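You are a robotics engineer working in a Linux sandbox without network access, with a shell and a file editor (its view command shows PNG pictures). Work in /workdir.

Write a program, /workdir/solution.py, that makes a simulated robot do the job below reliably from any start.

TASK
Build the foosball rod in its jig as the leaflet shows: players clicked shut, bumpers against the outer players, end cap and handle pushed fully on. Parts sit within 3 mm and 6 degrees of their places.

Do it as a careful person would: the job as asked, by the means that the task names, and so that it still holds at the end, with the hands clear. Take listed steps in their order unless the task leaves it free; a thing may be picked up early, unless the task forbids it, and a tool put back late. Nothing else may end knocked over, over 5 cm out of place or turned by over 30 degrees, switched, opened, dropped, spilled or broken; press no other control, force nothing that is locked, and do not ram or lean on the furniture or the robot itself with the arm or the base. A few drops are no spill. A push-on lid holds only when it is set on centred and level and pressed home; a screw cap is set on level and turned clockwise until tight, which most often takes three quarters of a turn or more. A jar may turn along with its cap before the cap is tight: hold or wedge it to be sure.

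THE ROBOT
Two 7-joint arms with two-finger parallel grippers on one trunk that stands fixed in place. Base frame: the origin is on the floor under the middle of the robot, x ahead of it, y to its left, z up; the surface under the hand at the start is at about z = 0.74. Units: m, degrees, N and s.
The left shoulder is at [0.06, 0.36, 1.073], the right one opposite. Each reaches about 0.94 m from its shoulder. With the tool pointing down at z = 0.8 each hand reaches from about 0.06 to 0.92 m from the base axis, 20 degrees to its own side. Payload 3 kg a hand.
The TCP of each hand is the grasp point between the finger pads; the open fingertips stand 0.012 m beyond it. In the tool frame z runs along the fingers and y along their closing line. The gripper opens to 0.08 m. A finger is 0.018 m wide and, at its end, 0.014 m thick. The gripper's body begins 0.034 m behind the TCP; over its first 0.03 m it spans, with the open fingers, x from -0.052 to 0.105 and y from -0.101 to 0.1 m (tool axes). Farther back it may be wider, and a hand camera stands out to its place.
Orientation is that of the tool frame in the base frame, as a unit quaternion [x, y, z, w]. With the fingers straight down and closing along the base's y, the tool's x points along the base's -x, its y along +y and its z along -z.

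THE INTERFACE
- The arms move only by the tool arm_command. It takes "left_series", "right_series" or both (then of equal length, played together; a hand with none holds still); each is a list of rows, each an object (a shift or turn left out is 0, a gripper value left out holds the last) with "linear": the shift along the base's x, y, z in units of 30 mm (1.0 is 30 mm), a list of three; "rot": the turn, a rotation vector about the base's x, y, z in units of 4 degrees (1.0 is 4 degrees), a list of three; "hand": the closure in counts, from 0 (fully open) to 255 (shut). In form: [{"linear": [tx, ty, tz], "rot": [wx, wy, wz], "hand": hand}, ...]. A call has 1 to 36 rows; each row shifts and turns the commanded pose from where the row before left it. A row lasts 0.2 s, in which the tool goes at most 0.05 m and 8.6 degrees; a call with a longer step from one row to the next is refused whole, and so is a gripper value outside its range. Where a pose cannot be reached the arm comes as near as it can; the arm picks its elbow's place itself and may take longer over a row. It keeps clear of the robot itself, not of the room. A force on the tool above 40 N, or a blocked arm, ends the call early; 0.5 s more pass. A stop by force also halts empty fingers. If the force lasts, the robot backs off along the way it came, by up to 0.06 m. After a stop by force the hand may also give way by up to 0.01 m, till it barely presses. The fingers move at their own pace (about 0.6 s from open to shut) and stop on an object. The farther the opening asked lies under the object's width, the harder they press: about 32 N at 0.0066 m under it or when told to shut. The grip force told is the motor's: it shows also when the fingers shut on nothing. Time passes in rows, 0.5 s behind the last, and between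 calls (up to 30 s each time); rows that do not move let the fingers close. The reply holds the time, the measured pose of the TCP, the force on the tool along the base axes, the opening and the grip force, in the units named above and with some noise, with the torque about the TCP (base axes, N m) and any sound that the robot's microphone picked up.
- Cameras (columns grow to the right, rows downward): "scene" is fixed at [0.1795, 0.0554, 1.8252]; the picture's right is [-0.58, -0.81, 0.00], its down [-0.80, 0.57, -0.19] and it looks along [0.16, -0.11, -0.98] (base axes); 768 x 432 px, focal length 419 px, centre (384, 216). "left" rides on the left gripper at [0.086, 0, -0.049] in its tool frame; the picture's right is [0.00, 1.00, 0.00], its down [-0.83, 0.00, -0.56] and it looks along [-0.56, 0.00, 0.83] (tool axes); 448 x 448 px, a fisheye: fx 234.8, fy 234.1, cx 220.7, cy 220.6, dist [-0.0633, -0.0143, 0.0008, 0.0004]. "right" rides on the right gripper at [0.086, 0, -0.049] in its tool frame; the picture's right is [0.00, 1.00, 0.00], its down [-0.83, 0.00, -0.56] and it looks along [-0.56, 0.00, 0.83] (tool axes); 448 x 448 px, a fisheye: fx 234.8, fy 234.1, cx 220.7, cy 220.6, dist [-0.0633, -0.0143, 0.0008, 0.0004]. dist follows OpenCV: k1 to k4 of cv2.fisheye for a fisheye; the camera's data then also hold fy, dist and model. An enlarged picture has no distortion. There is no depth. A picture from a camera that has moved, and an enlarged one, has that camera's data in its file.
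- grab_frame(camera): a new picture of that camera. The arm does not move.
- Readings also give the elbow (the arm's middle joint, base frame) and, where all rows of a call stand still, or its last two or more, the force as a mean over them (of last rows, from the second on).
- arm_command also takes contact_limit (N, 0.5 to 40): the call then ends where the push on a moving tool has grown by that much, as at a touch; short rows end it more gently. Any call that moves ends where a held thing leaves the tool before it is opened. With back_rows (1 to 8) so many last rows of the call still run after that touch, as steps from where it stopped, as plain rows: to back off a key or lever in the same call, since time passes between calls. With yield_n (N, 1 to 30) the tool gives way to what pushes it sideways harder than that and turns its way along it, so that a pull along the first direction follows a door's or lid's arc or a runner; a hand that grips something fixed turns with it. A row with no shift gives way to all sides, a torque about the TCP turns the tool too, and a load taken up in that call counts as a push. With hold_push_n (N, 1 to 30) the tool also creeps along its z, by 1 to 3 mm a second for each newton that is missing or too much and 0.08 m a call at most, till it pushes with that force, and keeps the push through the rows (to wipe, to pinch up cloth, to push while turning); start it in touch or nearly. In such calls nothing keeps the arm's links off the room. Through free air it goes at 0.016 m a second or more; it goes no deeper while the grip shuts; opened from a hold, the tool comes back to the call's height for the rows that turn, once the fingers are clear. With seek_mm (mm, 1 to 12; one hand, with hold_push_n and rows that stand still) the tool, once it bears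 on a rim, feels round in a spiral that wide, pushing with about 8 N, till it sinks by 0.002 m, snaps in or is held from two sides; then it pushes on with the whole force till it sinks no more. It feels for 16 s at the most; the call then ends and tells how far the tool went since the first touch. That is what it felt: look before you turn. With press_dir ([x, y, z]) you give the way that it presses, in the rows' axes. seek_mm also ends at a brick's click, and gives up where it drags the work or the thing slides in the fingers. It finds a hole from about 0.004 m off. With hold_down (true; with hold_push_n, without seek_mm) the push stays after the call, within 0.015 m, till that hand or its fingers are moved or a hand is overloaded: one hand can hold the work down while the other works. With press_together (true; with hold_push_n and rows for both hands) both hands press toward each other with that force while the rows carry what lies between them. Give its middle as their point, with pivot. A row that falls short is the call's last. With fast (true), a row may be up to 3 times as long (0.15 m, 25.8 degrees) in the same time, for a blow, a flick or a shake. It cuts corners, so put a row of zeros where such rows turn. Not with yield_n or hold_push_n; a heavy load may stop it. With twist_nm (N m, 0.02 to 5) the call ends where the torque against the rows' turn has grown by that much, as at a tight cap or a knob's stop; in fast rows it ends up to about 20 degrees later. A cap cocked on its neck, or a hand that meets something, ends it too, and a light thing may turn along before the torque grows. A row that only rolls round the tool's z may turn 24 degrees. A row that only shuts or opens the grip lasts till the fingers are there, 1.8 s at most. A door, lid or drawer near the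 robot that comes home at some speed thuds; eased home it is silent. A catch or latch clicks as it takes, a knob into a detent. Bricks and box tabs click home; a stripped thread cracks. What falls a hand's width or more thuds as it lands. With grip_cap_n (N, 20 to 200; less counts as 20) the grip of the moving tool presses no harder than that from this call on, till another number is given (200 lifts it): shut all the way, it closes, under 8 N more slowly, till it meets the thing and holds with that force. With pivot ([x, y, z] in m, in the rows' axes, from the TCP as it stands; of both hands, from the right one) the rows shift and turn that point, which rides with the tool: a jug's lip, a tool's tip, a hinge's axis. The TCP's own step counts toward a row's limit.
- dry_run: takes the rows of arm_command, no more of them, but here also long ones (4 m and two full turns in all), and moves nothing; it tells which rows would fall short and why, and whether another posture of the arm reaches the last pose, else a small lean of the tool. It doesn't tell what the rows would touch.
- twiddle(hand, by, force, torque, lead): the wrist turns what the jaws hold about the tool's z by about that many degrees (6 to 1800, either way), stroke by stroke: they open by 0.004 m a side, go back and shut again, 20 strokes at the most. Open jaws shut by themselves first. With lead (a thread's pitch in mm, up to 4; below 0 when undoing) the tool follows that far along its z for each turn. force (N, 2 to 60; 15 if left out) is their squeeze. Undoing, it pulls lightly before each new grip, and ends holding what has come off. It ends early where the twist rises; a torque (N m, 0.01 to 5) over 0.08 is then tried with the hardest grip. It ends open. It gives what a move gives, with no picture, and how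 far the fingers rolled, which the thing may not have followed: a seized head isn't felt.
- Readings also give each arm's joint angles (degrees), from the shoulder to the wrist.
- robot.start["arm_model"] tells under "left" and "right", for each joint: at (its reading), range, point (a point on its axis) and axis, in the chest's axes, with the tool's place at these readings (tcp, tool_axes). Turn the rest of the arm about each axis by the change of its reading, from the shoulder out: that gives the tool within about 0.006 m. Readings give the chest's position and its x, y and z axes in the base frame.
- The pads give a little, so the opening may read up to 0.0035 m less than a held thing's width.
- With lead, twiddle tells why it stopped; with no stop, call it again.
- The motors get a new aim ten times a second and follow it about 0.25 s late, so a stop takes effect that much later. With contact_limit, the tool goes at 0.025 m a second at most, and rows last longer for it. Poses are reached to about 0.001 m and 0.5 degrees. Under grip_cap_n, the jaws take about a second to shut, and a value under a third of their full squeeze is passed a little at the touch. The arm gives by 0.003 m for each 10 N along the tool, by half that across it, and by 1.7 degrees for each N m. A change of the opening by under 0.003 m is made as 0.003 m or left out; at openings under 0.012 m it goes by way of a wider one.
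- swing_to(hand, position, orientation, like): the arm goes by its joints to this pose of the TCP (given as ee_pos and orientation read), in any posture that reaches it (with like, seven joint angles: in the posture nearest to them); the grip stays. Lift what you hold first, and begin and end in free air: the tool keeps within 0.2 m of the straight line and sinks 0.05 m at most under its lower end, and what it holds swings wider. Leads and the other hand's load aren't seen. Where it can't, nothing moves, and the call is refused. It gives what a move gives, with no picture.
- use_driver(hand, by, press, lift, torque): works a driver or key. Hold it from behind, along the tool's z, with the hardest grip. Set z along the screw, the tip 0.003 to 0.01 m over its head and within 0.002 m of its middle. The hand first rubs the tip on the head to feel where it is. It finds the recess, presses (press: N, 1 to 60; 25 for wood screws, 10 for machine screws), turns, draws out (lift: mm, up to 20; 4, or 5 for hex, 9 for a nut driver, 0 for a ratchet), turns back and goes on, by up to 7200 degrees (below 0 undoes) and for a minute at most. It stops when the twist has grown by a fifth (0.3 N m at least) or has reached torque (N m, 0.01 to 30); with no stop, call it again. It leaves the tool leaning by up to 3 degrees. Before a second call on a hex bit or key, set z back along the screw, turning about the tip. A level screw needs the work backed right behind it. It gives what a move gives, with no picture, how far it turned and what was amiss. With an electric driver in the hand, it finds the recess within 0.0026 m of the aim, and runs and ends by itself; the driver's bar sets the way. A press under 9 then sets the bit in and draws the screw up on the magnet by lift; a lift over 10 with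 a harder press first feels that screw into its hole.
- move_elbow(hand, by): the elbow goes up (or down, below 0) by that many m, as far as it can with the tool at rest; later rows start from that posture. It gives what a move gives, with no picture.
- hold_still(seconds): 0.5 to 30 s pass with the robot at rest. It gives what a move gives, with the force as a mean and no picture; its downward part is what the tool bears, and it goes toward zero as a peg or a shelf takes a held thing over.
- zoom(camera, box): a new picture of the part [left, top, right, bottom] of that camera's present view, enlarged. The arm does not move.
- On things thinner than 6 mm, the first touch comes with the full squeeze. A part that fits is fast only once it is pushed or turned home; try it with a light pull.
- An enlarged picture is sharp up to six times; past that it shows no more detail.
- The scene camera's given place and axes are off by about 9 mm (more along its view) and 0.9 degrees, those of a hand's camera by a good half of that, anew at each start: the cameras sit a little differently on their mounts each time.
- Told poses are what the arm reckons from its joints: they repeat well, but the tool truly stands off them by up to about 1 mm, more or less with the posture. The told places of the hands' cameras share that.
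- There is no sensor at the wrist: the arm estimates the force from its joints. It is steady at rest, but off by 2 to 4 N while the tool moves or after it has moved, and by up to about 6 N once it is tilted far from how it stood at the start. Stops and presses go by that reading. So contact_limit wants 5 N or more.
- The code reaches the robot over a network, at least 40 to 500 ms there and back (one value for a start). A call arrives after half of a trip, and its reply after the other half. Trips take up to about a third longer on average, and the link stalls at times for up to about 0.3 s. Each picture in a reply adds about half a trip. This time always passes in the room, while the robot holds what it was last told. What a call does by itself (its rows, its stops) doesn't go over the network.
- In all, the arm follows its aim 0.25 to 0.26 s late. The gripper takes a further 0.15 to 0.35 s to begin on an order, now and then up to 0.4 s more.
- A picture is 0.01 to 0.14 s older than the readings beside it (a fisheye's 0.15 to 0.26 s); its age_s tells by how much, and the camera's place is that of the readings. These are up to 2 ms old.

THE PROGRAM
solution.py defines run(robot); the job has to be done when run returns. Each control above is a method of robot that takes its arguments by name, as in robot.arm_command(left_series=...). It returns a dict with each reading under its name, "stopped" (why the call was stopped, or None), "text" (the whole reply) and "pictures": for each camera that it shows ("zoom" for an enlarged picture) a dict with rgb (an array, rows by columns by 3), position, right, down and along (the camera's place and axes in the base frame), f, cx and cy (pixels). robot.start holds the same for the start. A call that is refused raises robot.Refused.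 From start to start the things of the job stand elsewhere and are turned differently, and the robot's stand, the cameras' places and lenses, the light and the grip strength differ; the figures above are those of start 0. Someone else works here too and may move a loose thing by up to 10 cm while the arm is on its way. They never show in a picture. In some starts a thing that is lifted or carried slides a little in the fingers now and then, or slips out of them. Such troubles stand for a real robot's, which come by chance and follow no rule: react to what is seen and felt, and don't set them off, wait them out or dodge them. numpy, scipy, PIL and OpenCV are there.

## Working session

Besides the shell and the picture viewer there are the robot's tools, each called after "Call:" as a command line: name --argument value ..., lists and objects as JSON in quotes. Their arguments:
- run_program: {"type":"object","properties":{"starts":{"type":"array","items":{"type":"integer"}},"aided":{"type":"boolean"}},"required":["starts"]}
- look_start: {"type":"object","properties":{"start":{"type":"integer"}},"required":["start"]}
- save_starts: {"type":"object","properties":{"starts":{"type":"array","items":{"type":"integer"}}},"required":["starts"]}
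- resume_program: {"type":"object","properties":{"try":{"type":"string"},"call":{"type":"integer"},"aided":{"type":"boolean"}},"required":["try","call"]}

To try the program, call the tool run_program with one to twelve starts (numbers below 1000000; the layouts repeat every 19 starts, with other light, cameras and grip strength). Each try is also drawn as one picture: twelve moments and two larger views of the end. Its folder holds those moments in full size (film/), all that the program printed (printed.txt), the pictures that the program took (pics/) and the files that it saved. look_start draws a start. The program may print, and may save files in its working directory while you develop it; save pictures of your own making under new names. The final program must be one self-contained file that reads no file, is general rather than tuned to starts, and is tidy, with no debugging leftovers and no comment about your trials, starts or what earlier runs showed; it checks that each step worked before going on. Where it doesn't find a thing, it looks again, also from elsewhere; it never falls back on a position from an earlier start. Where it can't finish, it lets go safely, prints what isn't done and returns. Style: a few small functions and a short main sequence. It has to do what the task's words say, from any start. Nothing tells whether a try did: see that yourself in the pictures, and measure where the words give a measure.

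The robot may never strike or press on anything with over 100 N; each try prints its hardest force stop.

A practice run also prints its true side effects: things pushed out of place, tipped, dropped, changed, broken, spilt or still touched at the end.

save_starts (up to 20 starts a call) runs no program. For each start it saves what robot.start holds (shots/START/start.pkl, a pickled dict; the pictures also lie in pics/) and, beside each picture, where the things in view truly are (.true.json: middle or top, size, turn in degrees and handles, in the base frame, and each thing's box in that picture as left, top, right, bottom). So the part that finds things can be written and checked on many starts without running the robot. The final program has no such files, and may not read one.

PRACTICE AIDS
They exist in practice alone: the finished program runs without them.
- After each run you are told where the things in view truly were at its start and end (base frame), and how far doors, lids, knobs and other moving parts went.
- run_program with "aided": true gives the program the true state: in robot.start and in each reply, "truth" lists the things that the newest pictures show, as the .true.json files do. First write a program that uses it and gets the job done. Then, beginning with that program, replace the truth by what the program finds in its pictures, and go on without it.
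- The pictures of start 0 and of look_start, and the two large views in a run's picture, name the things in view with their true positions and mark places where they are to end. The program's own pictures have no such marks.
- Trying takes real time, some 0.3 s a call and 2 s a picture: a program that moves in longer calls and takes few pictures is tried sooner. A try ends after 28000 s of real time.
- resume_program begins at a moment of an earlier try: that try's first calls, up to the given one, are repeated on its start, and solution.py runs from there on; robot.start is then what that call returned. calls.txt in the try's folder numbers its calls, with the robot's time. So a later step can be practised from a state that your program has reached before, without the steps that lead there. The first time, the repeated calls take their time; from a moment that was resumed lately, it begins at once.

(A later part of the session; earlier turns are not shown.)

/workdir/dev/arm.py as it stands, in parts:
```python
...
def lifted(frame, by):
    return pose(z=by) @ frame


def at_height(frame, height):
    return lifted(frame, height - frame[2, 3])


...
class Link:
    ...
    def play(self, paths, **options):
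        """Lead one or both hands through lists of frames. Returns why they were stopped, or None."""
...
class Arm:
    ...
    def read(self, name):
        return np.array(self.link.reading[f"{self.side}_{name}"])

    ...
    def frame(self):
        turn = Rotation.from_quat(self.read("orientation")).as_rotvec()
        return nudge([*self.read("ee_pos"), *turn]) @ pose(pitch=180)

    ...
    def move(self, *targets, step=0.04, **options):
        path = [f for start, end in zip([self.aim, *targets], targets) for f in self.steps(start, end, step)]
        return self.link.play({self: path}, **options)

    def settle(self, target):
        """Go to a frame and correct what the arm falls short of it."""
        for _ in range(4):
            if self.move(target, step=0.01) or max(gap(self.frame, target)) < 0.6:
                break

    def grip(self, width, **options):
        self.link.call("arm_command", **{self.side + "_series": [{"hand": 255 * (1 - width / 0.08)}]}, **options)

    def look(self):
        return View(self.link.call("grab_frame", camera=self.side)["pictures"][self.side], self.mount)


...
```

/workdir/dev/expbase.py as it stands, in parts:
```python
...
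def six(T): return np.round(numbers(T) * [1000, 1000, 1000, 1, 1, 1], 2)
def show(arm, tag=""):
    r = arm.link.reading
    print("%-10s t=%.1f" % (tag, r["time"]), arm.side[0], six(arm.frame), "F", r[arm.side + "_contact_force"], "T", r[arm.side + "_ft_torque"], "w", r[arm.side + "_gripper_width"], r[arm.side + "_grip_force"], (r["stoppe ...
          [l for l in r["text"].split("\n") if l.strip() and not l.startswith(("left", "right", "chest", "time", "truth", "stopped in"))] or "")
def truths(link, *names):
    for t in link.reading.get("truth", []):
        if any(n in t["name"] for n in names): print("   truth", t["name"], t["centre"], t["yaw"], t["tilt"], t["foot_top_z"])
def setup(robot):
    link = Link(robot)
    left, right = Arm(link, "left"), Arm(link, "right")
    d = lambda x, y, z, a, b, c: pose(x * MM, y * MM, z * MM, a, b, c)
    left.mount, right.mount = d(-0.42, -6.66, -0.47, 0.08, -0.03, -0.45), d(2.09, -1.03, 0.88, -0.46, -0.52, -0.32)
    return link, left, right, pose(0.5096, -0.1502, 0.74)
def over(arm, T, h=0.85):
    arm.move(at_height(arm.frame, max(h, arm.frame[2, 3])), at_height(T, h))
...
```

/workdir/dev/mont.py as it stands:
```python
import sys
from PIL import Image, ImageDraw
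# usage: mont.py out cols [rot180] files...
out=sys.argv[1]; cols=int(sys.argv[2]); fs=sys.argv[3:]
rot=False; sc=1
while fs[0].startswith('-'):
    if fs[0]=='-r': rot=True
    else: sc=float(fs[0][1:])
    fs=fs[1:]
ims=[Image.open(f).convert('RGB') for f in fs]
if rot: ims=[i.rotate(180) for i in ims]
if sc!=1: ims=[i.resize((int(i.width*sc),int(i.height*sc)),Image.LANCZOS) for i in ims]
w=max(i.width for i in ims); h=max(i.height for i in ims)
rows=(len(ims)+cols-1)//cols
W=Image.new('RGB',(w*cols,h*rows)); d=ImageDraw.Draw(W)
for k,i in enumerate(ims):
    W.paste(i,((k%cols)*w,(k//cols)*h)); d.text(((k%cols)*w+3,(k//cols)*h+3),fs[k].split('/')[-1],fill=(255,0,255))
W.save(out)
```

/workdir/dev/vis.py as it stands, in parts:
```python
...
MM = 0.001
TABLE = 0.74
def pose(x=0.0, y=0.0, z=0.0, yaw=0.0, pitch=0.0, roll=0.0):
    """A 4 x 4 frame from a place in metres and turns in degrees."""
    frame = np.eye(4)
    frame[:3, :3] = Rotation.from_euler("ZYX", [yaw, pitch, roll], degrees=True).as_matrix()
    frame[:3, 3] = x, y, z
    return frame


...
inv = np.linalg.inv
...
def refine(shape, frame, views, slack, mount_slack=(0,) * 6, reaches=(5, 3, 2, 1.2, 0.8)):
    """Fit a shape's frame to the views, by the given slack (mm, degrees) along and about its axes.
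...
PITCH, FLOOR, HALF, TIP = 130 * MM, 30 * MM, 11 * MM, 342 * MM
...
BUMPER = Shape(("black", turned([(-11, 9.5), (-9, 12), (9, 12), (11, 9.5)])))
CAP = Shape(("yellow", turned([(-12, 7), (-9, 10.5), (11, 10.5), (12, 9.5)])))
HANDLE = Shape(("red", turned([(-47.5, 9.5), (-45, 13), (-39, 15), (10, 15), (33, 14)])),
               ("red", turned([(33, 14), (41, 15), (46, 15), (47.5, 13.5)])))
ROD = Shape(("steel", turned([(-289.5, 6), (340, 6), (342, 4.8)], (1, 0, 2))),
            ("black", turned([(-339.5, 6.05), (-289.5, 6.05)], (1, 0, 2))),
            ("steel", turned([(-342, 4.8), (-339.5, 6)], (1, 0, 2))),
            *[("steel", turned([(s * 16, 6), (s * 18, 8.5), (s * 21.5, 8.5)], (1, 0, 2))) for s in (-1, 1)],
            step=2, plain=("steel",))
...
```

```bash
cd /workdir; tail -n +13 runs/013_start0/printed.txt | cut -c1-220
```

```text
player [ 400.9   117.29  740.   -171.92    0.      0.  ] 0.9021359948766033
close [-1.68  1.32  0.   -0.11  0.    0.  ] 0.5858402735171866
at         t=93.8 l [ 388.6   114.    754.6  -171.98   -0.11   -0.01] F [-0.9, -3.3, 3.0] T [0.33, -0.17, 0.17] w 0.046 0.1  
gripped    t=95.5 l [ 388.8   114.3   754.4  -171.86    0.21    0.24] F [-1.1, -3.3, 2.8] T [0.29, -0.15, 0.15] w 0.0297 31.5  
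held [ -2.34  -0.21 -14.6   -0.05   0.11   0.01] [ -0.02   0.61 -14.98   0.26  -1.45   0.13] 0.6107130719879925 jig [ 509.71 -148.78  739.9    -0.02    0.      0.  ] 0.5636754207553428
set        t=107.9 l [ 511.3  -279.5   785.8    -0.35    1.6    -0.23] F [2.6, -3.6, 1.8] T [0.13, -0.1, 0.0] w 0.0297 31.4 stopped in row 5 (left hand): the force on the tool changed by as much 
player [371.67 227.59 740.    13.79   0.     0.  ] 0.8183804416426369
close [ 0.49 -0.44  0.   -0.22  0.    0.  ] 0.7689518520748847
at         t=123.4 l [386.1  230.5  755.1   13.55  -0.11  -0.01] F [2.2, -2.7, 0.3] T [0.3, 0.01, 0.08] w 0.0457 0.2  
gripped    t=124.6 l [386.4  230.7  755.    13.55  -0.11  -0.01] F [2.1, -3.0, 0.4] T [0.33, 0.03, 0.07] w 0.0295 31.7  
held [ -2.24   0.16 -15.1    0.02   0.11   0.01] [ -2.2    0.45 -15.51   0.04  -0.83   0.19] 0.6528489427251736 jig [ 509.6  -149.05  739.94   -0.07    0.      0.  ] 0.5526784075708087
set        t=133.9 l [ 512.7  -149.5   785.6    -0.12    0.69   -0.23] F [0.9, -2.3, 0.6] T [0.22, 0.02, 0.03] w 0.0295 32.4 stopped in row 6 (left hand): the force on the tool changed by as much 
player [553.64 283.03 740.   179.14   0.     0.  ] 0.8766256344286609
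close [ 0.34  1.68  0.   -0.42  0.    0.  ] 0.6873652150386663
at         t=151.6 l [539.2  281.4  755.3  178.97  -0.34   0.23] F [0.9, -2.4, 1.0] T [0.24, 0.11, 0.01] w 0.0455 0.1  
gripped    t=152.8 l [539.   281.4  755.1  178.74  -0.34   0.23] F [1.0, -1.6, 1.7] T [0.24, -0.04, -0.04] w 0.0295 31.6  
held [ -2.16  -0.24 -15.29  -0.25   0.34  -0.23] [ -2.43   0.43 -15.3    0.69  -0.62  -0.38] 0.7201101584627106 jig [ 509.93 -149.39  739.82   -0.02    0.      0.  ] 0.4855235213843206
set        t=165.1 l [513.   -19.9  785.5   -0.69   0.69   0.34] F [0.8, 0.0, 1.5] T [0.14, -0.02, 0.09] w 0.0295 31.6 stopped in row 5 (left hand): the force on the tool changed by as much 
ROD 167.7
rod [ 625.57 -129.66  768.      3.47    0.      0.  ] 0.7150940806058023
rod [ 624.33 -126.35  768.      3.35    0.      0.  ] 0.622730872828893
rod [ 624.65 -126.14  767.22    3.32    0.      0.  ] 0.6606756883872219
at rod     t=181.6 l [608.4  153.8  770.4  -86.51  -0.32  -0.01] F [0.2, -1.6, -0.2] T [0.2, 0.0, -0.14] w 0.0335 0.1  
at rod     t=186.0 r [ 641.6  -405.8   770.     93.24    0.16    0.  ] F [2.1, 0.5, -1.6] T [0.01, 0.16, -0.12] w 0.034 0.1  
gripped    t=187.2 l [608.5  154.   770.3  -86.51  -0.32  -0.01] F [-0.1, -0.9, -0.5] T [0.19, -0.01, -0.21] w 0.0112 31.8  
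gripped    t=187.2 r [ 640.7  -406.    771.     93.24   -0.31   -0.33] F [2.2, -0.3, -3.4] T [-0.11, 0.13, -0.08] w 0.0112 32.2  
above      t=191.6 l [510.   130.   801.   -90.16  -0.    -0.16] F [-0.7, -0.8, -0.2] T [0.18, -0.11, 0.39] w 0.0112 31.5  
above      t=191.6 r [ 509.3  -431.    800.4    90.16   -0.49   -0.16] F [0.8, 0.1, -1.2] T [0.0, 0.08, -0.07] w 0.0112 31.6  
   truth steel rod [0.51, -0.151, 0.798] 1.0 90 [0.788, 0.808]
   truth rod handle [0.54, -0.659, 0.755] -1.0 90 [0.737, 0.773]
   truth rod rest [0.625, -0.127, 0.754] -87.0 0 [0.74, 0.769]
rod [ 510.44 -151.42  797.86    0.03   -0.      0.14] 0.46506545940768573
rod [ 509.59 -150.47  797.48   -0.17   -0.     -0.01] 0.4420303623634944
rod [ 509.53 -151.34  798.27   -0.16    0.      0.08] 0.44691935725630993
down       t=194.4 l [509.5  130.   784.1  -90.16  -0.08  -0.24] F [0.5, 0.5, -0.1] T [0.12, 0.06, 0.04] w 0.0112 31.4  
down       t=194.4 r [ 509.8  -431.1   785.     90.16   -0.32   -0.  ] F [-1.1, -2.5, -2.2] T [-0.02, -0.18, -0.01] w 0.0112 32.2  
   truth player back [0.498, -0.15, 0.778] -90.0 0 [0.77, 0.786]
   truth player back [0.498, -0.02, 0.778] -90.0 0 [0.77, 0.786]
   truth player back [0.498, -0.28, 0.778] -90.0 0 [0.77, 0.786]
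   truth steel rod [0.51, -0.151, 0.781] 0.0 90 [0.771, 0.791]
   truth rod handle [0.54, -0.659, 0.755] -1.0 90 [0.737, 0.773]
   truth rod rest [0.625, -0.127, 0.754] -87.0 0 [0.74, 0.769]
rod [ 509.73 -149.54  777.33   -0.     -0.     -0.01] 0.6896152032451098
FRONTS 201.1
player [ 383.02 -353.79  740.     10.82    0.      0.  ] 0.8353180198896287
close [-0.47  0.51  0.   -0.13  0.    0.  ] 0.710826947874043
at         t=211.5 r [ 412.1  -347.3   755.2    10.44   -0.12    0.1 ] F [0.8, -2.1, -1.4] T [0.15, 0.06, 0.02] w 0.046 0.1  
gripped    t=213.2 r [ 411.6  -347.5   755.3    10.78   -0.12    0.1 ] F [0.4, -2.8, -1.5] T [0.18, 0.08, -0.07] w 0.0295 32.0  
held [-18.28  -0.55 -15.16   0.25   0.12  -0.1 ] [-16.3    0.17 -14.68   0.63  -0.73  -0.23] 0.8235010693227388 jig [ 509.46 -150.22  740.87    0.14    0.      0.  ] 0.5477553559847118
above      t=219.1 r [525.8  -20.2  804.3   -0.34   0.8    0.11] F [0.5, -0.4, -1.4] T [-0.05, -0.05, -0.13] w 0.0295 31.6  
[525.61 -20.58 796.34  -0.48   0.74   0.22]
set        t=220.8 r [526.5  -20.1  797.1   -0.34   0.8    0.23] F [1.7, 1.4, 5.4] T [-0.14, 0.19, -0.07] w 0.0295 32.1  
   truth striped player front [0.369, -0.419, 0.745] -68.0 0 [0.74, 0.751]
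   truth striped player front [0.497, -0.02, 0.788] -90.0 1 [0.782, 0.794]
   truth striped player front [0.447, -0.56, 0.745] -161.0 0 [0.74, 0.751]
   truth striped player front [0.369, -0.419, 0.745] -68.0 0 [0.74, 0.751]
   truth striped player front [0.497, -0.02, 0.788] -89.0 1 [0.781, 0.795]
   truth striped player front [0.447, -0.56, 0.745] -161.0 0 [0.74, 0.751]
press      t=228.8 r [507.7  -19.4  804.     0.11   0.    -0.11] F [-7.3, -4.5, 25.3] T [-0.18, 0.02, -0.05] w 0.0 18.8  ['heard: snap']
   truth striped player front [0.369, -0.419, 0.745] -68.0 0 [0.74, 0.751]
   truth striped player front [0.498, -0.02, 0.787] -90.0 0 [0.781, 0.792]
   truth striped player front [0.447, -0.56, 0.745] -161.0 0 [0.74, 0.751]
player [ 368.56 -419.08  740.     22.38    0.      0.  ] 0.8078637013797471
close [ 1.82  1.35  0.   -0.06  0.    0.  ] 0.781239405413079
at         t=242.2 r [ 397.9  -405.6   755.3    22.01   -0.2    -0.16] F [-0.5, -1.7, -2.4] T [0.26, -0.14, -0.11] w 0.0457 0.0  
gripped    t=243.9 r [ 397.2  -405.2   755.3    22.15   -0.2    -0.16] F [0.3, -2.0, -2.3] T [0.26, -0.09, -0.06] w 0.0295 32.0  
held [-18.49  -0.02 -15.23   0.31   0.2    0.16] [-19.07  -0.18 -15.35   1.51  -0.35   0.03] 0.8082029098736083 jig [ 509.66 -149.41  740.59    0.08    0.      0.  ] 0.4555258404491154
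above      t=250.8 r [ 528.5  -149.3   804.8    -1.37    0.58    0.22] F [-0.2, -1.9, -1.9] T [0.19, -0.03, -0.03] w 0.0295 31.6  
[ 528.83 -149.7   796.82   -1.43    0.35   -0.04]
set        t=252.8 r [ 528.7  -149.3   797.5    -1.38    0.23   -0.12] F [0.6, 0.3, 0.9] T [-0.08, -0.11, -0.01] w 0.0295 31.7 stopped in row 6 (right hand): the force on the tool changed by as muc 
   truth striped player front [0.498, -0.149, 0.788] -90.0 0 [0.782, 0.794]
   truth striped player front [0.498, -0.02, 0.787] -90.0 0 [0.781, 0.792]
   truth striped player front [0.447, -0.56, 0.745] -161.0 0 [0.74, 0.751]
   truth striped player front [0.497, -0.149, 0.788] -91.0 1 [0.781, 0.795]
   truth striped player front [0.498, -0.02, 0.787] -90.0 0 [0.781, 0.792]
   truth striped player front [0.447, -0.56, 0.745] -161.0 0 [0.74, 0.751]
press      t=261.2 r [ 507.6  -150.    804.3    -0.11    0.      0.  ] F [-0.8, -0.7, 1.1] T [-0.07, 0.04, -0.03] w 0.0 24.7 stopped in row 13 (right hand): the force on the tool changed by as mu ['heard: snap']
   truth striped player front [0.498, -0.149, 0.787] -91.0 0 [0.781, 0.792]
   truth striped player front [0.498, -0.02, 0.787] -90.0 0 [0.781, 0.792]
   truth striped player front [0.447, -0.56, 0.745] -161.0 0 [0.74, 0.751]
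player [ 445.75 -559.76  740.    -71.38    0.      0.  ] 0.8692142031281779
close [ 0.97  1.74  0.   -0.09  0.    0.  ] 0.7868148566063848
at         t=274.9 r [ 457.3  -588.4   755.    -71.45   -0.13   -0.19] F [1.9, -0.9, -2.2] T [0.08, 0.1, 0.03] w 0.046 0.0  
gripped    t=276.6 r [ 457.   -588.7   755.2   -71.45   -0.29   -0.21] F [1.0, -0.7, -2.9] T [0.14, 0.0, 0.02] w 0.0293 31.7  
held [-17.9   -0.03 -14.96  -0.02   0.13   0.19] [-18.35   0.48 -14.71   0.47  -0.81   0.1 ] 0.8265345350428277 jig [ 509.01 -149.28  740.16   -0.08    0.      0.  ] 0.4951305208909257
above      t=285.5 r [ 527.2  -280.    803.7    -0.34    0.92   -0.  ] F [0.5, 0.8, -0.5] T [-0.17, -0.07, -0.06] w 0.0293 31.2  
[ 527.38 -279.92  795.61   -0.55    0.81   -0.1 ]
set        t=287.3 r [ 528.   -279.9   797.     -0.34    0.92   -0.  ] F [-0.9, 0.1, 0.6] T [0.07, -0.21, -0.07] w 0.0293 31.9 stopped in row 6 (right hand): the force on the tool changed by as muc 
   truth striped player front [0.498, -0.149, 0.787] -91.0 0 [0.781, 0.792]
   truth striped player front [0.498, -0.02, 0.787] -90.0 0 [0.781, 0.792]
   truth striped player front [0.497, -0.28, 0.788] -90.0 1 [0.782, 0.795]
   truth striped player front [0.498, -0.149, 0.787] -91.0 0 [0.781, 0.792]
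   truth striped player front [0.498, -0.02, 0.787] -90.0 0 [0.781, 0.792]
   truth striped player front [0.497, -0.28, 0.788] -89.0 1 [0.781, 0.795]
press      t=295.4 r [ 507.3  -280.3   804.1     0.11    0.11    0.11] F [-0.3, 0.5, 1.1] T [-0.07, -0.05, 0.05] w 0.0 24.8 stopped in row 13 (right hand): the force on the tool changed by as mu ['heard: snap']
   truth striped player front [0.498, -0.149, 0.787] -91.0 0 [0.781, 0.792]
   truth striped player front [0.498, -0.02, 0.787] -90.0 0 [0.781, 0.792]
   truth striped player front [0.498, -0.28, 0.787] -89.0 0 [0.781, 0.792]
```

```bash
cd /workdir
cat > dev/exp6.py <<'EOF'


def get_cyl(arm, shape, r, x, y, yaw, along=0.0):
    arm.grip(0.08)
    P = pose(x, y, TABLE + r, yaw)
    G = P @ pose(along, 0, 0.0045)
    over(arm, G); arm.move(lifted(G, 0.04)); v = arm.look()
    P, q, _ = refine(shape, P, [v], (5, 5, 0, 0, 0, 5), reaches=(8, 5, 3, 2, 1.2, 0.8)); print("cyl", six(P), q)
    G = P @ pose(along, 0, 0.0045)
    arm.grip(2 * r + 0.016); arm.move(lifted(G, 0.012)); arm.settle(G); held = inv(arm.frame) @ P
    arm.grip(0); show(arm, "gripped"); arm.move(at_height(G, 0.83))
    return held

def run(robot):
    link, left, right, jig = setup(robot)
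    right.move(at_height(right.frame, 0.9), pose(0.45, -0.55, 0.95))
    R = jig @ pose(z=FLOOR + HALF)
    arm = left
    held = get_cyl(arm, BUMPER, 0.012, 0.421, 0.359, -90)
    def at(d, dx=0, dz=0):  # hand frame with the part's inner face d mm outside the tip
        return R @ pose(dx * MM, TIP + (d + 11) * MM, dz * MM, -90) @ inv(held)
    over(arm, at(30), 0.83); arm.settle(at(30)); v = arm.look()
    H, q, _ = refine(BUMPER, arm.frame @ held, [v], (2, 1, 2, 0, 2, 1)); print("held", six(held), six(inv(arm.frame) @ H), q)
    Q, q, _ = refine(ROD, R, [v], (2, 2, 0, 0, 0, 0.2)); print("rod", six(Q), q)
    truths(link, "bumper", "steel")
    for dx, dz in ((0, 0), (1.5, 0), (-1.5, 0), (0, 1.5), (0, -1.5), (3, 0), (0, 3), (0, -3)):
        arm.settle(at(4, dx, dz))
        arm.move(at(-8, dx, dz), step=0.002, contact_limit=7); show(arm, f"{dx} {dz}"); print("      depth", round((at(0)[1, 3] - arm.frame[1, 3]) / MM, 1))
        if (dx, dz) == (0, 0): arm.look(); truths(link, "bumper", "steel")
        arm.move(at(6, dx, dz), step=0.004); show(arm, "out")
    v = arm.look(); truths(link, "bumper", "steel", "player")
    H, q, _ = refine(BUMPER, arm.frame @ held, [v], (2, 1, 2, 0, 2, 1)); print("held", six(inv(arm.frame) @ H), q)
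    arm.settle(at(4))
    for d in (-10, -25, -60, -120, -180, -202):
        arm.move(at(d), step=0.004, contact_limit=20); show(arm, f"{d}"); print("      depth", round((at(0)[1, 3] - arm.frame[1, 3]) / MM, 1))
    arm.look(); truths(link, "bumper", "steel", "player")
EOF
cat dev/vis.py dev/arm.py dev/expbase.py dev/exp6.py > solution.py
```

```text
(no output)
```

Call:
resume_program --try "013_start0" --call 235 --aided true

```text
start 0: the program ran to its end; ended at 371 s after 57 calls; force stops 0; side effects: sr bumper0 is still touched; picture: runs/014_start0/film.png
truly, at the start (base frame, m): player back middle [0.372, 0.227, 0.748], turned -76.0 degrees; player back middle [0.554, 0.283, 0.748], turned 89.0 degrees; player back middle [0.402, 0.117, 0.748], turned 98.0 degrees; steel rod middle [0.625, -0.127, 0.768], turned 3.0 degrees; rubber bumper middle [0.523, 0.117, 0.757], turned 95.0 degrees; rubber bumper middle [0.526, -0.379, 0.757], turned 9.0 degrees; end cap middle [0.516, 0.203, 0.756], turned -85.0 degrees; striped player front middle [0.438, -0.432, 0.745], turned -66.0 degrees; striped player front middle [0.384, -0.354, 0.745], turned -79.0 degrees; striped player front middle [0.447, -0.56, 0.745], turned -161.0 degrees; rod handle middle [0.543, -0.48, 0.76], turned 100.0 degrees; short parts rest middle [0.52, 0.161, 0.744], turned -85.0 degrees; rod rest middle [0.625, -0.127, 0.754], turned -87.0 degrees; long parts rest middle [0.538, -0.448, 0.744], turned -81.0 degrees; lid middle [0.97, 0.39, 0.893], turned -80.0 degrees; leaflet middle [0.803, -0.09, 0.873], turned -97.0 degrees
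truly, at the end (base frame, m): player back middle [0.498, -0.151, 0.778], turned -90.0 degrees; player back middle [0.498, -0.021, 0.778], turned -90.0 degrees; player back middle [0.498, -0.28, 0.778], turned -90.0 degrees; steel rod middle [0.51, -0.152, 0.781], turned 0.0 degrees; rubber bumper middle [0.51, 0.005, 0.781], turned 179.0 degrees; rubber bumper middle [0.628, -0.56, 0.752], turned 0.0 degrees; striped player front middle [0.498, -0.15, 0.787], turned -91.0 degrees; striped player front middle [0.498, -0.021, 0.787], turned -90.0 degrees; striped player front middle [0.498, -0.28, 0.787], turned -89.0 degrees; rod handle middle [0.54, -0.659, 0.755], turned -1.0 degrees; short parts rest middle [0.519, 0.161, 0.744], turned -86.0 degrees; rod rest middle [0.625, -0.127, 0.754], turned -87.0 degrees; long parts rest middle [0.538, -0.447, 0.744], turned -81.0 degrees; leaflet middle [0.803, -0.09, 0.873], turned -97.0 degrees
, -0.03] w 0.0227 32.0  
0 -3       t=354.6 l [509.4  200.8  782.2  -90.16  -0.41  -0.24] F [0.6, -1.3, -0.3] T [0.02, 0.08, 0.0] w 0.0227 31.8 stopped in row 6 (left hand): the force on the tool changed by as much 
      depth 2.1
out        t=355.8 l [508.9  209.   783.1  -90.    -0.     0.16] F [1.0, -4.5, 0.2] T [0.31, 0.01, -0.12] w 0.0227 32.0  
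   truth player back [0.498, -0.151, 0.778] -90.0 0 [0.77, 0.786]
   truth player back [0.498, -0.02, 0.778] -90.0 0 [0.77, 0.786]
   truth player back [0.498, -0.28, 0.778] -90.0 0 [0.77, 0.786]
   truth steel rod [0.51, -0.152, 0.781] 0.0 90 [0.771, 0.791]
   truth rubber bumper [0.509, 0.209, 0.779] -176.0 90 [0.767, 0.791]
   truth rubber bumper [0.628, -0.56, 0.752] 0.0 90 [0.737, 0.766]
   truth striped player front [0.498, -0.151, 0.787] -91.0 0 [0.781, 0.792]
   truth striped player front [0.498, -0.02, 0.787] -90.0 0 [0.781, 0.792]
   truth striped player front [0.498, -0.28, 0.787] -90.0 0 [0.781, 0.792]
held [-0.96  0.59 -3.35 -0.01 -0.41 -0.08] 0.5076621770338703
-10        t=358.2 l [509.7  193.6  785.   -90.08   0.    -0.  ] F [1.2, -2.0, 0.1] T [0.15, 0.16, -0.16] w 0.0227 31.7  
      depth 9.3
-25        t=359.6 l [509.1  177.9  785.8  -90.08   0.     0.16] F [0.3, -1.2, -0.1] T [0.13, 0.22, -0.04] w 0.0227 32.4  
      depth 25.0
-60        t=362.0 l [509.6  142.2  786.   -90.08   0.    -0.  ] F [-1.1, -0.7, -0.2] T [0.06, 0.14, -0.15] w 0.0227 32.4  
      depth 60.7
-120       t=365.6 l [509.9   82.4  785.4  -90.08   0.16  -0.  ] F [-0.6, 0.1, -0.8] T [-0.08, 0.15, 0.0] w 0.0227 31.6  
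      depth 120.5
-180       t=369.3 l [509.8   23.   785.4  -90.    -0.16   0.32] F [0.8, -0.1, -2.0] T [0.12, 0.16, -0.05] w 0.0227 32.1  
      depth 179.9
-202       t=371.1 l [509.8    4.7  785.2  -90.     0.16   0.16] F [-1.4, 10.9, -0.3] T [0.27, 0.14, -0.19] w 0.0227 32.1  
      depth 198.2
   truth player back [0.498, -0.151, 0.778] -90.0 0 [0.77, 0.786]
   truth player back [0.498, -0.021, 0.778] -90.0 0 [0.77, 0.786]
   truth player back [0.498, -0.28, 0.778] -90.0 0 [0.77, 0.786]
   truth steel rod [0.51, -0.152, 0.781] 0.0 90 [0.77, 0.791]
   truth rubber bumper [0.51, 0.005, 0.781] 179.0 90 [0.769, 0.793]
   truth rubber bumper [0.628, -0.56, 0.752] 0.0 90 [0.737, 0.766]
   truth striped player front [0.498, -0.15, 0.787] -91.0 0 [0.781, 0.792]
   truth striped player front [0.498, -0.021, 0.787] -90.0 0 [0.781, 0.792]
   truth striped player front [0.498, -0.28, 0.787] -89.0 0 [0.781, 0.792]
```

```bash
cd /workdir; cat runs/014_start0/printed.txt | cut -c1-200 | head -40;  python dev/mont.py pics/m.png 3 -1.4 $(ls runs/014_start0/pics/*.png | grep -v 000_ | tail -5)
```

```text
cyl [421.72 359.15 752.   -90.01   0.     0.  ] 0.9459114201799216
gripped    t=309.9 l [421.6  359.4  756.6  -90.    -0.24   0.08] F [-0.6, -1.1, -0.1] T [-0.02, -0.1, 0.24] w 0.023 31.7  
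held [ 0.14  0.32 -4.6  -0.01  0.08 -0.08] [-0.81  0.22 -3.39  0.11 -0.4  -0.08] 0.4728251885772563
rod [ 510.13 -149.75  781.      0.07    0.      0.  ] 0.3877832854185109
   truth steel rod [0.51, -0.15, 0.781] 0.0 90 [0.771, 0.791]
   truth rubber bumper [0.509, 0.233, 0.782] -172.0 90 [0.769, 0.794]
   truth rubber bumper [0.628, -0.56, 0.752] 0.0 90 [0.737, 0.766]
0 0        t=320.5 l [509.2  195.   785.   -90.    -0.08   0.08] F [0.5, -1.7, 0.3] T [0.04, 0.28, 0.04] w 0.0227 32.0  
      depth 7.9
   truth steel rod [0.51, -0.151, 0.781] 0.0 90 [0.771, 0.791]
   truth rubber bumper [0.509, 0.195, 0.781] -172.0 90 [0.768, 0.793]
   truth rubber bumper [0.628, -0.56, 0.752] 0.0 90 [0.737, 0.766]
out        t=322.1 l [509.4  208.8  785.7  -90.    -0.24   0.08] F [0.8, -2.6, -0.1] T [0.29, -0.07, 0.09] w 0.0227 31.8  
1.5 0      t=324.7 l [511.7  195.   786.   -90.    -0.08  -0.08] F [-0.2, -1.8, -0.7] T [0.59, 0.11, -0.08] w 0.0227 32.2  
      depth 7.9
out        t=326.1 l [510.5  209.4  785.8  -90.    -0.24   0.08] F [0.0, -3.2, 0.7] T [0.31, -0.21, 0.1] w 0.0227 31.9  
-1.5 0     t=328.8 l [508.1  201.2  785.7  -89.84  -0.     0.  ] F [0.6, -0.3, 0.5] T [0.14, 0.03, 0.04] w 0.0227 32.0 stopped in row 7 (left hand): the force on the tool changed by as much 
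      depth 1.7
out        t=329.8 l [507.4  208.4  785.8  -89.84  -0.     0.  ] F [1.4, -3.1, -1.1] T [0.37, -0.16, -0.02] w 0.0227 31.7  
0 1.5      t=332.5 l [509.1  200.7  786.6  -90.16  -0.16   0.32] F [0.6, -2.3, -0.8] T [0.42, 0.06, 0.07] w 0.0227 31.5 stopped in row 6 (left hand): the force on the tool changed by as much 
      depth 2.2
out        t=333.6 l [508.8  209.3  787.4  -89.92   0.    -0.  ] F [0.3, -3.4, 0.5] T [0.24, -0.19, -0.04] w 0.0227 32.1  
0 -1.5     t=338.8 l [509.3  194.4  784.5  -89.92   0.    -0.  ] F [-0.5, 0.2, -0.6] T [-0.11, 0.16, -0.04] w 0.0227 31.8  
      depth 8.5
out        t=340.2 l [509.   208.6  784.2  -89.92   0.    -0.  ] F [-0.7, -3.9, 0.6] T [0.5, -0.3, -0.06] w 0.0227 32.9  
3 0        t=344.7 l [512.2  195.5  785.5  -90.32  -0.16   0.32] F [-0.1, -0.7, -1.4] T [0.01, 0.25, -0.06] w 0.0227 32.0  
      depth 7.4
out        t=346.1 l [511.8  208.6  785.4  -89.84  -0.     0.16] F [-0.7, -2.8, -0.4] T [0.38, -0.18, -0.07] w 0.0227 32.4  
0 3        t=348.6 l [509.1  201.2  788.5  -89.84  -0.     0.16] F [-0.3, 0.5, 0.3] T [0.1, 0.09, 0.11] w 0.0227 31.8 stopped in row 6 (left hand): the force on the tool changed by as much 
      depth 1.7
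out        t=349.6 l [509.1  208.6  789.1  -90.    -0.41  -0.24] F [-1.0, -2.9, -0.1] T [0.49, -0.01, -0.03] w 0.0227 32.0  
0 -3       t=354.6 l [509.4  200.8  782.2  -90.16  -0.41  -0.24] F [0.6, -1.3, -0.3] T [0.02, 0.08, 0.0] w 0.0227 31.8 stopped in row 6 (left hand): the force on the tool changed by as much 
      depth 2.1
out        t=355.8 l [508.9  209.   783.1  -90.    -0.     0.16] F [1.0, -4.5, 0.2] T [0.31, 0.01, -0.12] w 0.0227 32.0  
   truth player back [0.498, -0.151, 0.778] -90.0 0 [0.77, 0.786]
   truth player back [0.498, -0.02, 0.778] -90.0 0 [0.77, 0.786]
   truth player back [0.498, -0.28, 0.778] -90.0 0 [0.77, 0.786]
   truth steel rod [0.51, -0.152, 0.781] 0.0 90 [0.771, 0.791]
   truth rubber bumper [0.509, 0.209, 0.779] -176.0 90 [0.767, 0.791]
   truth rubber bumper [0.628, -0.56, 0.752] 0.0 90 [0.737, 0.766]
```

View /workdir/pics/m.png

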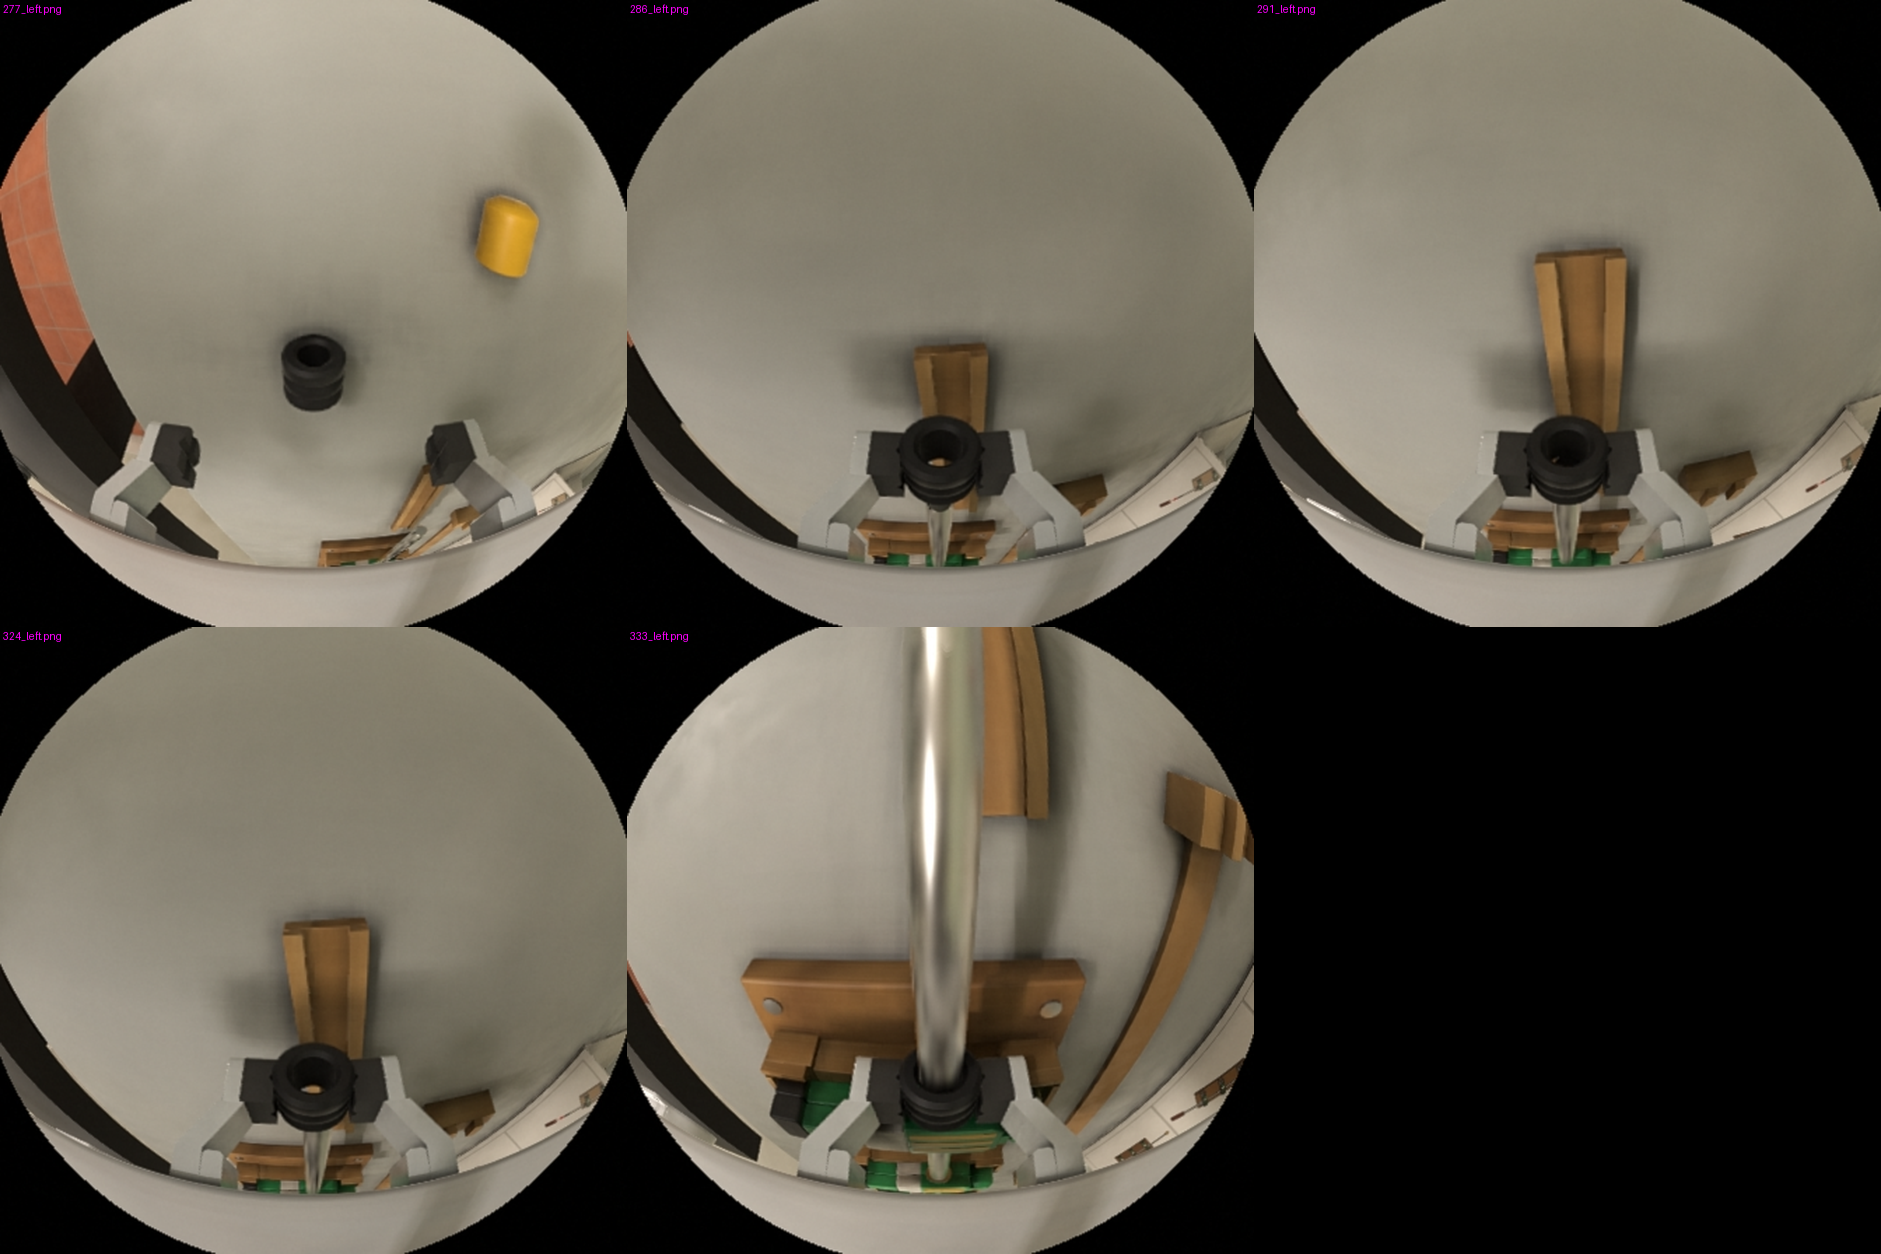

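```bash
cd /workdir
tail -1 runs/014_start0/calls.txt; python - <<'EOF'
s=open('/workdir/dev/exp6.py').read()
s=s[:s.index('def run')]+'''
def fit_on(link, arm, shape, r, half, x, y, depths, jig, along=0.0, limit=20, other=None):
    R = jig @ pose(z=FLOOR + HALF)
    held = get_cyl(arm, shape, r, x, y, -90 * arm.sign, along)
    def at(d, dx=0, dz=0):
        return R @ pose(dx * MM, arm.sign * (TIP + (d + half) * MM), dz * MM, -90 * arm.sign) @ inv(held)
    over(arm, at(30), 0.83); arm.settle(at(30)); v = arm.look()
    H, q, _ = refine(shape, arm.frame @ held, [v], (2, 1, 2, 0, 2, 1)); print("held", six(held), six(inv(arm.frame) @ H), q); held = inv(arm.frame) @ H
    Q, q, _ = refine(ROD, R, [v], (2, 2, 0, 0, 0, 0.2)); print("rod", six(Q), q); R = Q
    arm.settle(at(6))
    for d in depths:
        s = arm.move(at(d), step=0.004, contact_limit=limit); show(arm, f"{d}"); print("      depth", round(arm.sign * (at(0)[1, 3] - arm.frame[1, 3]) / MM, 1), other and other.read("contact_force"), other and six(other.frame)[:3])
        if s or abs(arm.read("contact_force")[1]) > 28: break
    arm.look(); truths(link, "bumper", "steel", "back", "cap", "handle")
    arm.grip(2 * r + 0.012); arm.move(at_height(arm.frame, 0.86)); arm.look(); truths(link, "bumper", "steel", "cap", "handle")

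def run(robot):
    link, left, right, jig = setup(robot)
    left.move(pose(y=0.0015) @ left.frame); left.grip(0.036); left.move(at_height(left.frame, 0.86), pose(0.49, 0.35, 0.88, -90))
    fit_on(link, right, BUMPER, 0.012, 11, 0.628, -0.56, (-10, -60, -180, -202), jig, -0.002, 8)
    print("CAP", link.reading["time"])
    right.move(pose(0.51, -0.15 - 0.215, 0.86, 90)); right.move(pose(0.51, -0.15 - 0.215, 0.80, 90)); right.settle(pose(0.51, -0.15 - 0.215, 0.7845, 90)); right.grip(0); show(right, "holds")
    fit_on(link, left, CAP, 0.0105, 12, 0.49, 0.417, range(0, -34, -3), jig, 0, 30, right)
    right.grip(0.04); right.move(at_height(right.frame, 0.86))
    print("HANDLE", link.reading["time"])
    left.move(pose(0.51, -0.15 + 0.215, 0.86, -90)); left.move(pose(0.51, -0.15 + 0.215, 0.80, -90)); left.settle(pose(0.51, -0.15 + 0.215, 0.7845, -90)); left.grip(0); show(left, "holds")
    fit_on(link, right, HANDLE, 0.015, 47.5, 0.54, -0.659, [0, -5, *range(-10, -100, -8)], jig, 0, 30, left)
    left.grip(0.04); left.move(at_height(left.frame, 0.9)); left.look();  truths(link, "bumper", "steel", "player", "cap", "handle")
'''
open('/workdir/dev/exp7.py','w').write(s)
EOF
cat dev/vis.py dev/arm.py dev/expbase.py dev/exp7.py > solution.py
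```

```text
292 371.2 s grab_frame
```

Call:
resume_program --try "014_start0" --call 292 --aided true

```text
start 0: the program ran to its end; ended at 489 s after 105 calls; force stops 0; side effects: none; picture: runs/015_start0/film.png
truly, at the start (base frame, m): player back middle [0.372, 0.227, 0.748], turned -76.0 degrees; player back middle [0.554, 0.283, 0.748], turned 89.0 degrees; player back middle [0.402, 0.117, 0.748], turned 98.0 degrees; steel rod middle [0.625, -0.127, 0.768], turned 3.0 degrees; rubber bumper middle [0.523, 0.117, 0.757], turned 95.0 degrees; rubber bumper middle [0.526, -0.379, 0.757], turned 9.0 degrees; end cap middle [0.516, 0.203, 0.756], turned -85.0 degrees; striped player front middle [0.438, -0.432, 0.745], turned -66.0 degrees; striped player front middle [0.384, -0.354, 0.745], turned -79.0 degrees; striped player front middle [0.447, -0.56, 0.745], turned -161.0 degrees; rod handle middle [0.543, -0.48, 0.76], turned 100.0 degrees; short parts rest middle [0.52, 0.161, 0.744], turned -85.0 degrees; rod rest middle [0.625, -0.127, 0.754], turned -87.0 degrees; long parts rest middle [0.538, -0.448, 0.744], turned -81.0 degrees; lid middle [0.97, 0.39, 0.893], turned -80.0 degrees; leaflet middle [0.803, -0.09, 0.873], turned -97.0 degrees
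truly, at the end (base frame, m): player back middle [0.498, -0.15, 0.778], turned -90.0 degrees; player back middle [0.498, -0.02, 0.778], turned -90.0 degrees; player back middle [0.498, -0.28, 0.778], turned -90.0 degrees; steel rod middle [0.51, -0.149, 0.781], turned 0.0 degrees; rubber bumper middle [0.51, 0.008, 0.78], turned -180.0 degrees; rubber bumper middle [0.51, -0.307, 0.78], turned 0.0 degrees; end cap middle [0.51, 0.187, 0.78], turned -180.0 degrees; striped player front middle [0.498, -0.149, 0.787], turned -91.0 degrees; striped player front middle [0.498, -0.021, 0.787], turned -90.0 degrees; striped player front middle [0.498, -0.281, 0.787], turned -89.0 degrees; rod handle middle [0.51, -0.486, 0.781], turned 0.0 degrees; long parts rest middle [0.538, -0.447, 0.744], turned -81.0 degrees; short parts rest middle [0.519, 0.161, 0.744], turned -86.0 degrees; rod rest middle [0.625, -0.127, 0.754], turned -87.0 degrees; leaflet middle [0.803, -0.09, 0.873], turned -97.0 degrees
.3 r [ 510.7  -489.8   785.4    90.49    0.97    0.  ] F [0.2, -1.9, -1.8] T [0.38, -0.19, -0.12] w 0.0285 31.9  
      depth 49.7 [ 0.4 -2.9  0.5] [509.8  65.3 784.2]
-58        t=480.5 r [ 510.   -486.3   785.8    90.08    1.05   -0.08] F [0.2, -14.5, -1.7] T [0.29, -0.17, -0.05] w 0.0285 32.2  
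      depth 53.2 [ 0.4 -1.2  0.8] [509.9  65.6 784.1]
-66        t=481.9 r [ 510.3  -479.6   786.3    89.84    1.46   -0.16] F [-0.5, -26.9, -2.8] T [0.1, -0.15, -0.03] w 0.0283 32.1  ['heard: snap']
      depth 59.9 [0.1 1.2 0.5] [509.6  65.8 784. ]
-74        t=483.3 r [ 510.7  -464.6   785.3    90.16    0.97    0.  ] F [0.2, -26.7, -3.2] T [0.12, -0.09, -0.1] w 0.0283 32.1  
      depth 74.9 [0.  1.3 1. ] [509.7  65.6 784.1]
-82        t=484.3 r [ 510.   -458.    785.5    90.08    0.81    0.  ] F [0.6, -29.2, -2.3] T [0.22, -0.07, -0.07] w 0.0285 31.3  
      depth 81.5 [ 1.2  0.  -0.5] [510.   65.6 784.3]
   truth player back [0.498, -0.149, 0.778] -90.0 0 [0.77, 0.786]
   truth player back [0.498, -0.02, 0.778] -90.0 0 [0.77, 0.786]
   truth player back [0.498, -0.28, 0.778] -90.0 0 [0.77, 0.786]
   truth steel rod [0.51, -0.148, 0.781] 0.0 90 [0.771, 0.79]
   truth rubber bumper [0.51, 0.009, 0.78] -180.0 90 [0.766, 0.794]
   truth rubber bumper [0.51, -0.307, 0.78] 0.0 90 [0.766, 0.794]
   truth end cap [0.51, 0.188, 0.78] 180.0 90 [0.768, 0.792]
   truth rod handle [0.51, -0.486, 0.781] 0.0 90 [0.762, 0.799]
   truth steel rod [0.51, -0.149, 0.781] 0.0 90 [0.77, 0.791]
   truth rubber bumper [0.51, 0.008, 0.78] 180.0 90 [0.767, 0.794]
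   truth rubber bumper [0.51, -0.307, 0.78] 0.0 90 [0.766, 0.794]
   truth end cap [0.51, 0.187, 0.781] -180.0 90 [0.768, 0.793]
   truth rod handle [0.51, -0.486, 0.78] 0.0 90 [0.762, 0.799]
   truth player back [0.498, -0.15, 0.778] -90.0 0 [0.77, 0.786]
   truth player back [0.498, -0.02, 0.778] -90.0 0 [0.77, 0.786]
   truth player back [0.498, -0.28, 0.778] -90.0 0 [0.77, 0.786]
   truth steel rod [0.51, -0.149, 0.781] 0.0 90 [0.771, 0.791]
   truth rubber bumper [0.51, 0.008, 0.78] -180.0 90 [0.767, 0.794]
   truth rubber bumper [0.51, -0.307, 0.78] 0.0 90 [0.766, 0.794]
   truth end cap [0.51, 0.187, 0.78] -180.0 90 [0.768, 0.793]
   truth striped player front [0.498, -0.149, 0.787] -91.0 0 [0.781, 0.792]
   truth striped player front [0.498, -0.021, 0.787] -90.0 0 [0.781, 0.792]
   truth striped player front [0.498, -0.281, 0.787] -89.0 0 [0.781, 0.792]
   truth rod handle [0.51, -0.486, 0.781] 0.0 90 [0.762, 0.799]
```

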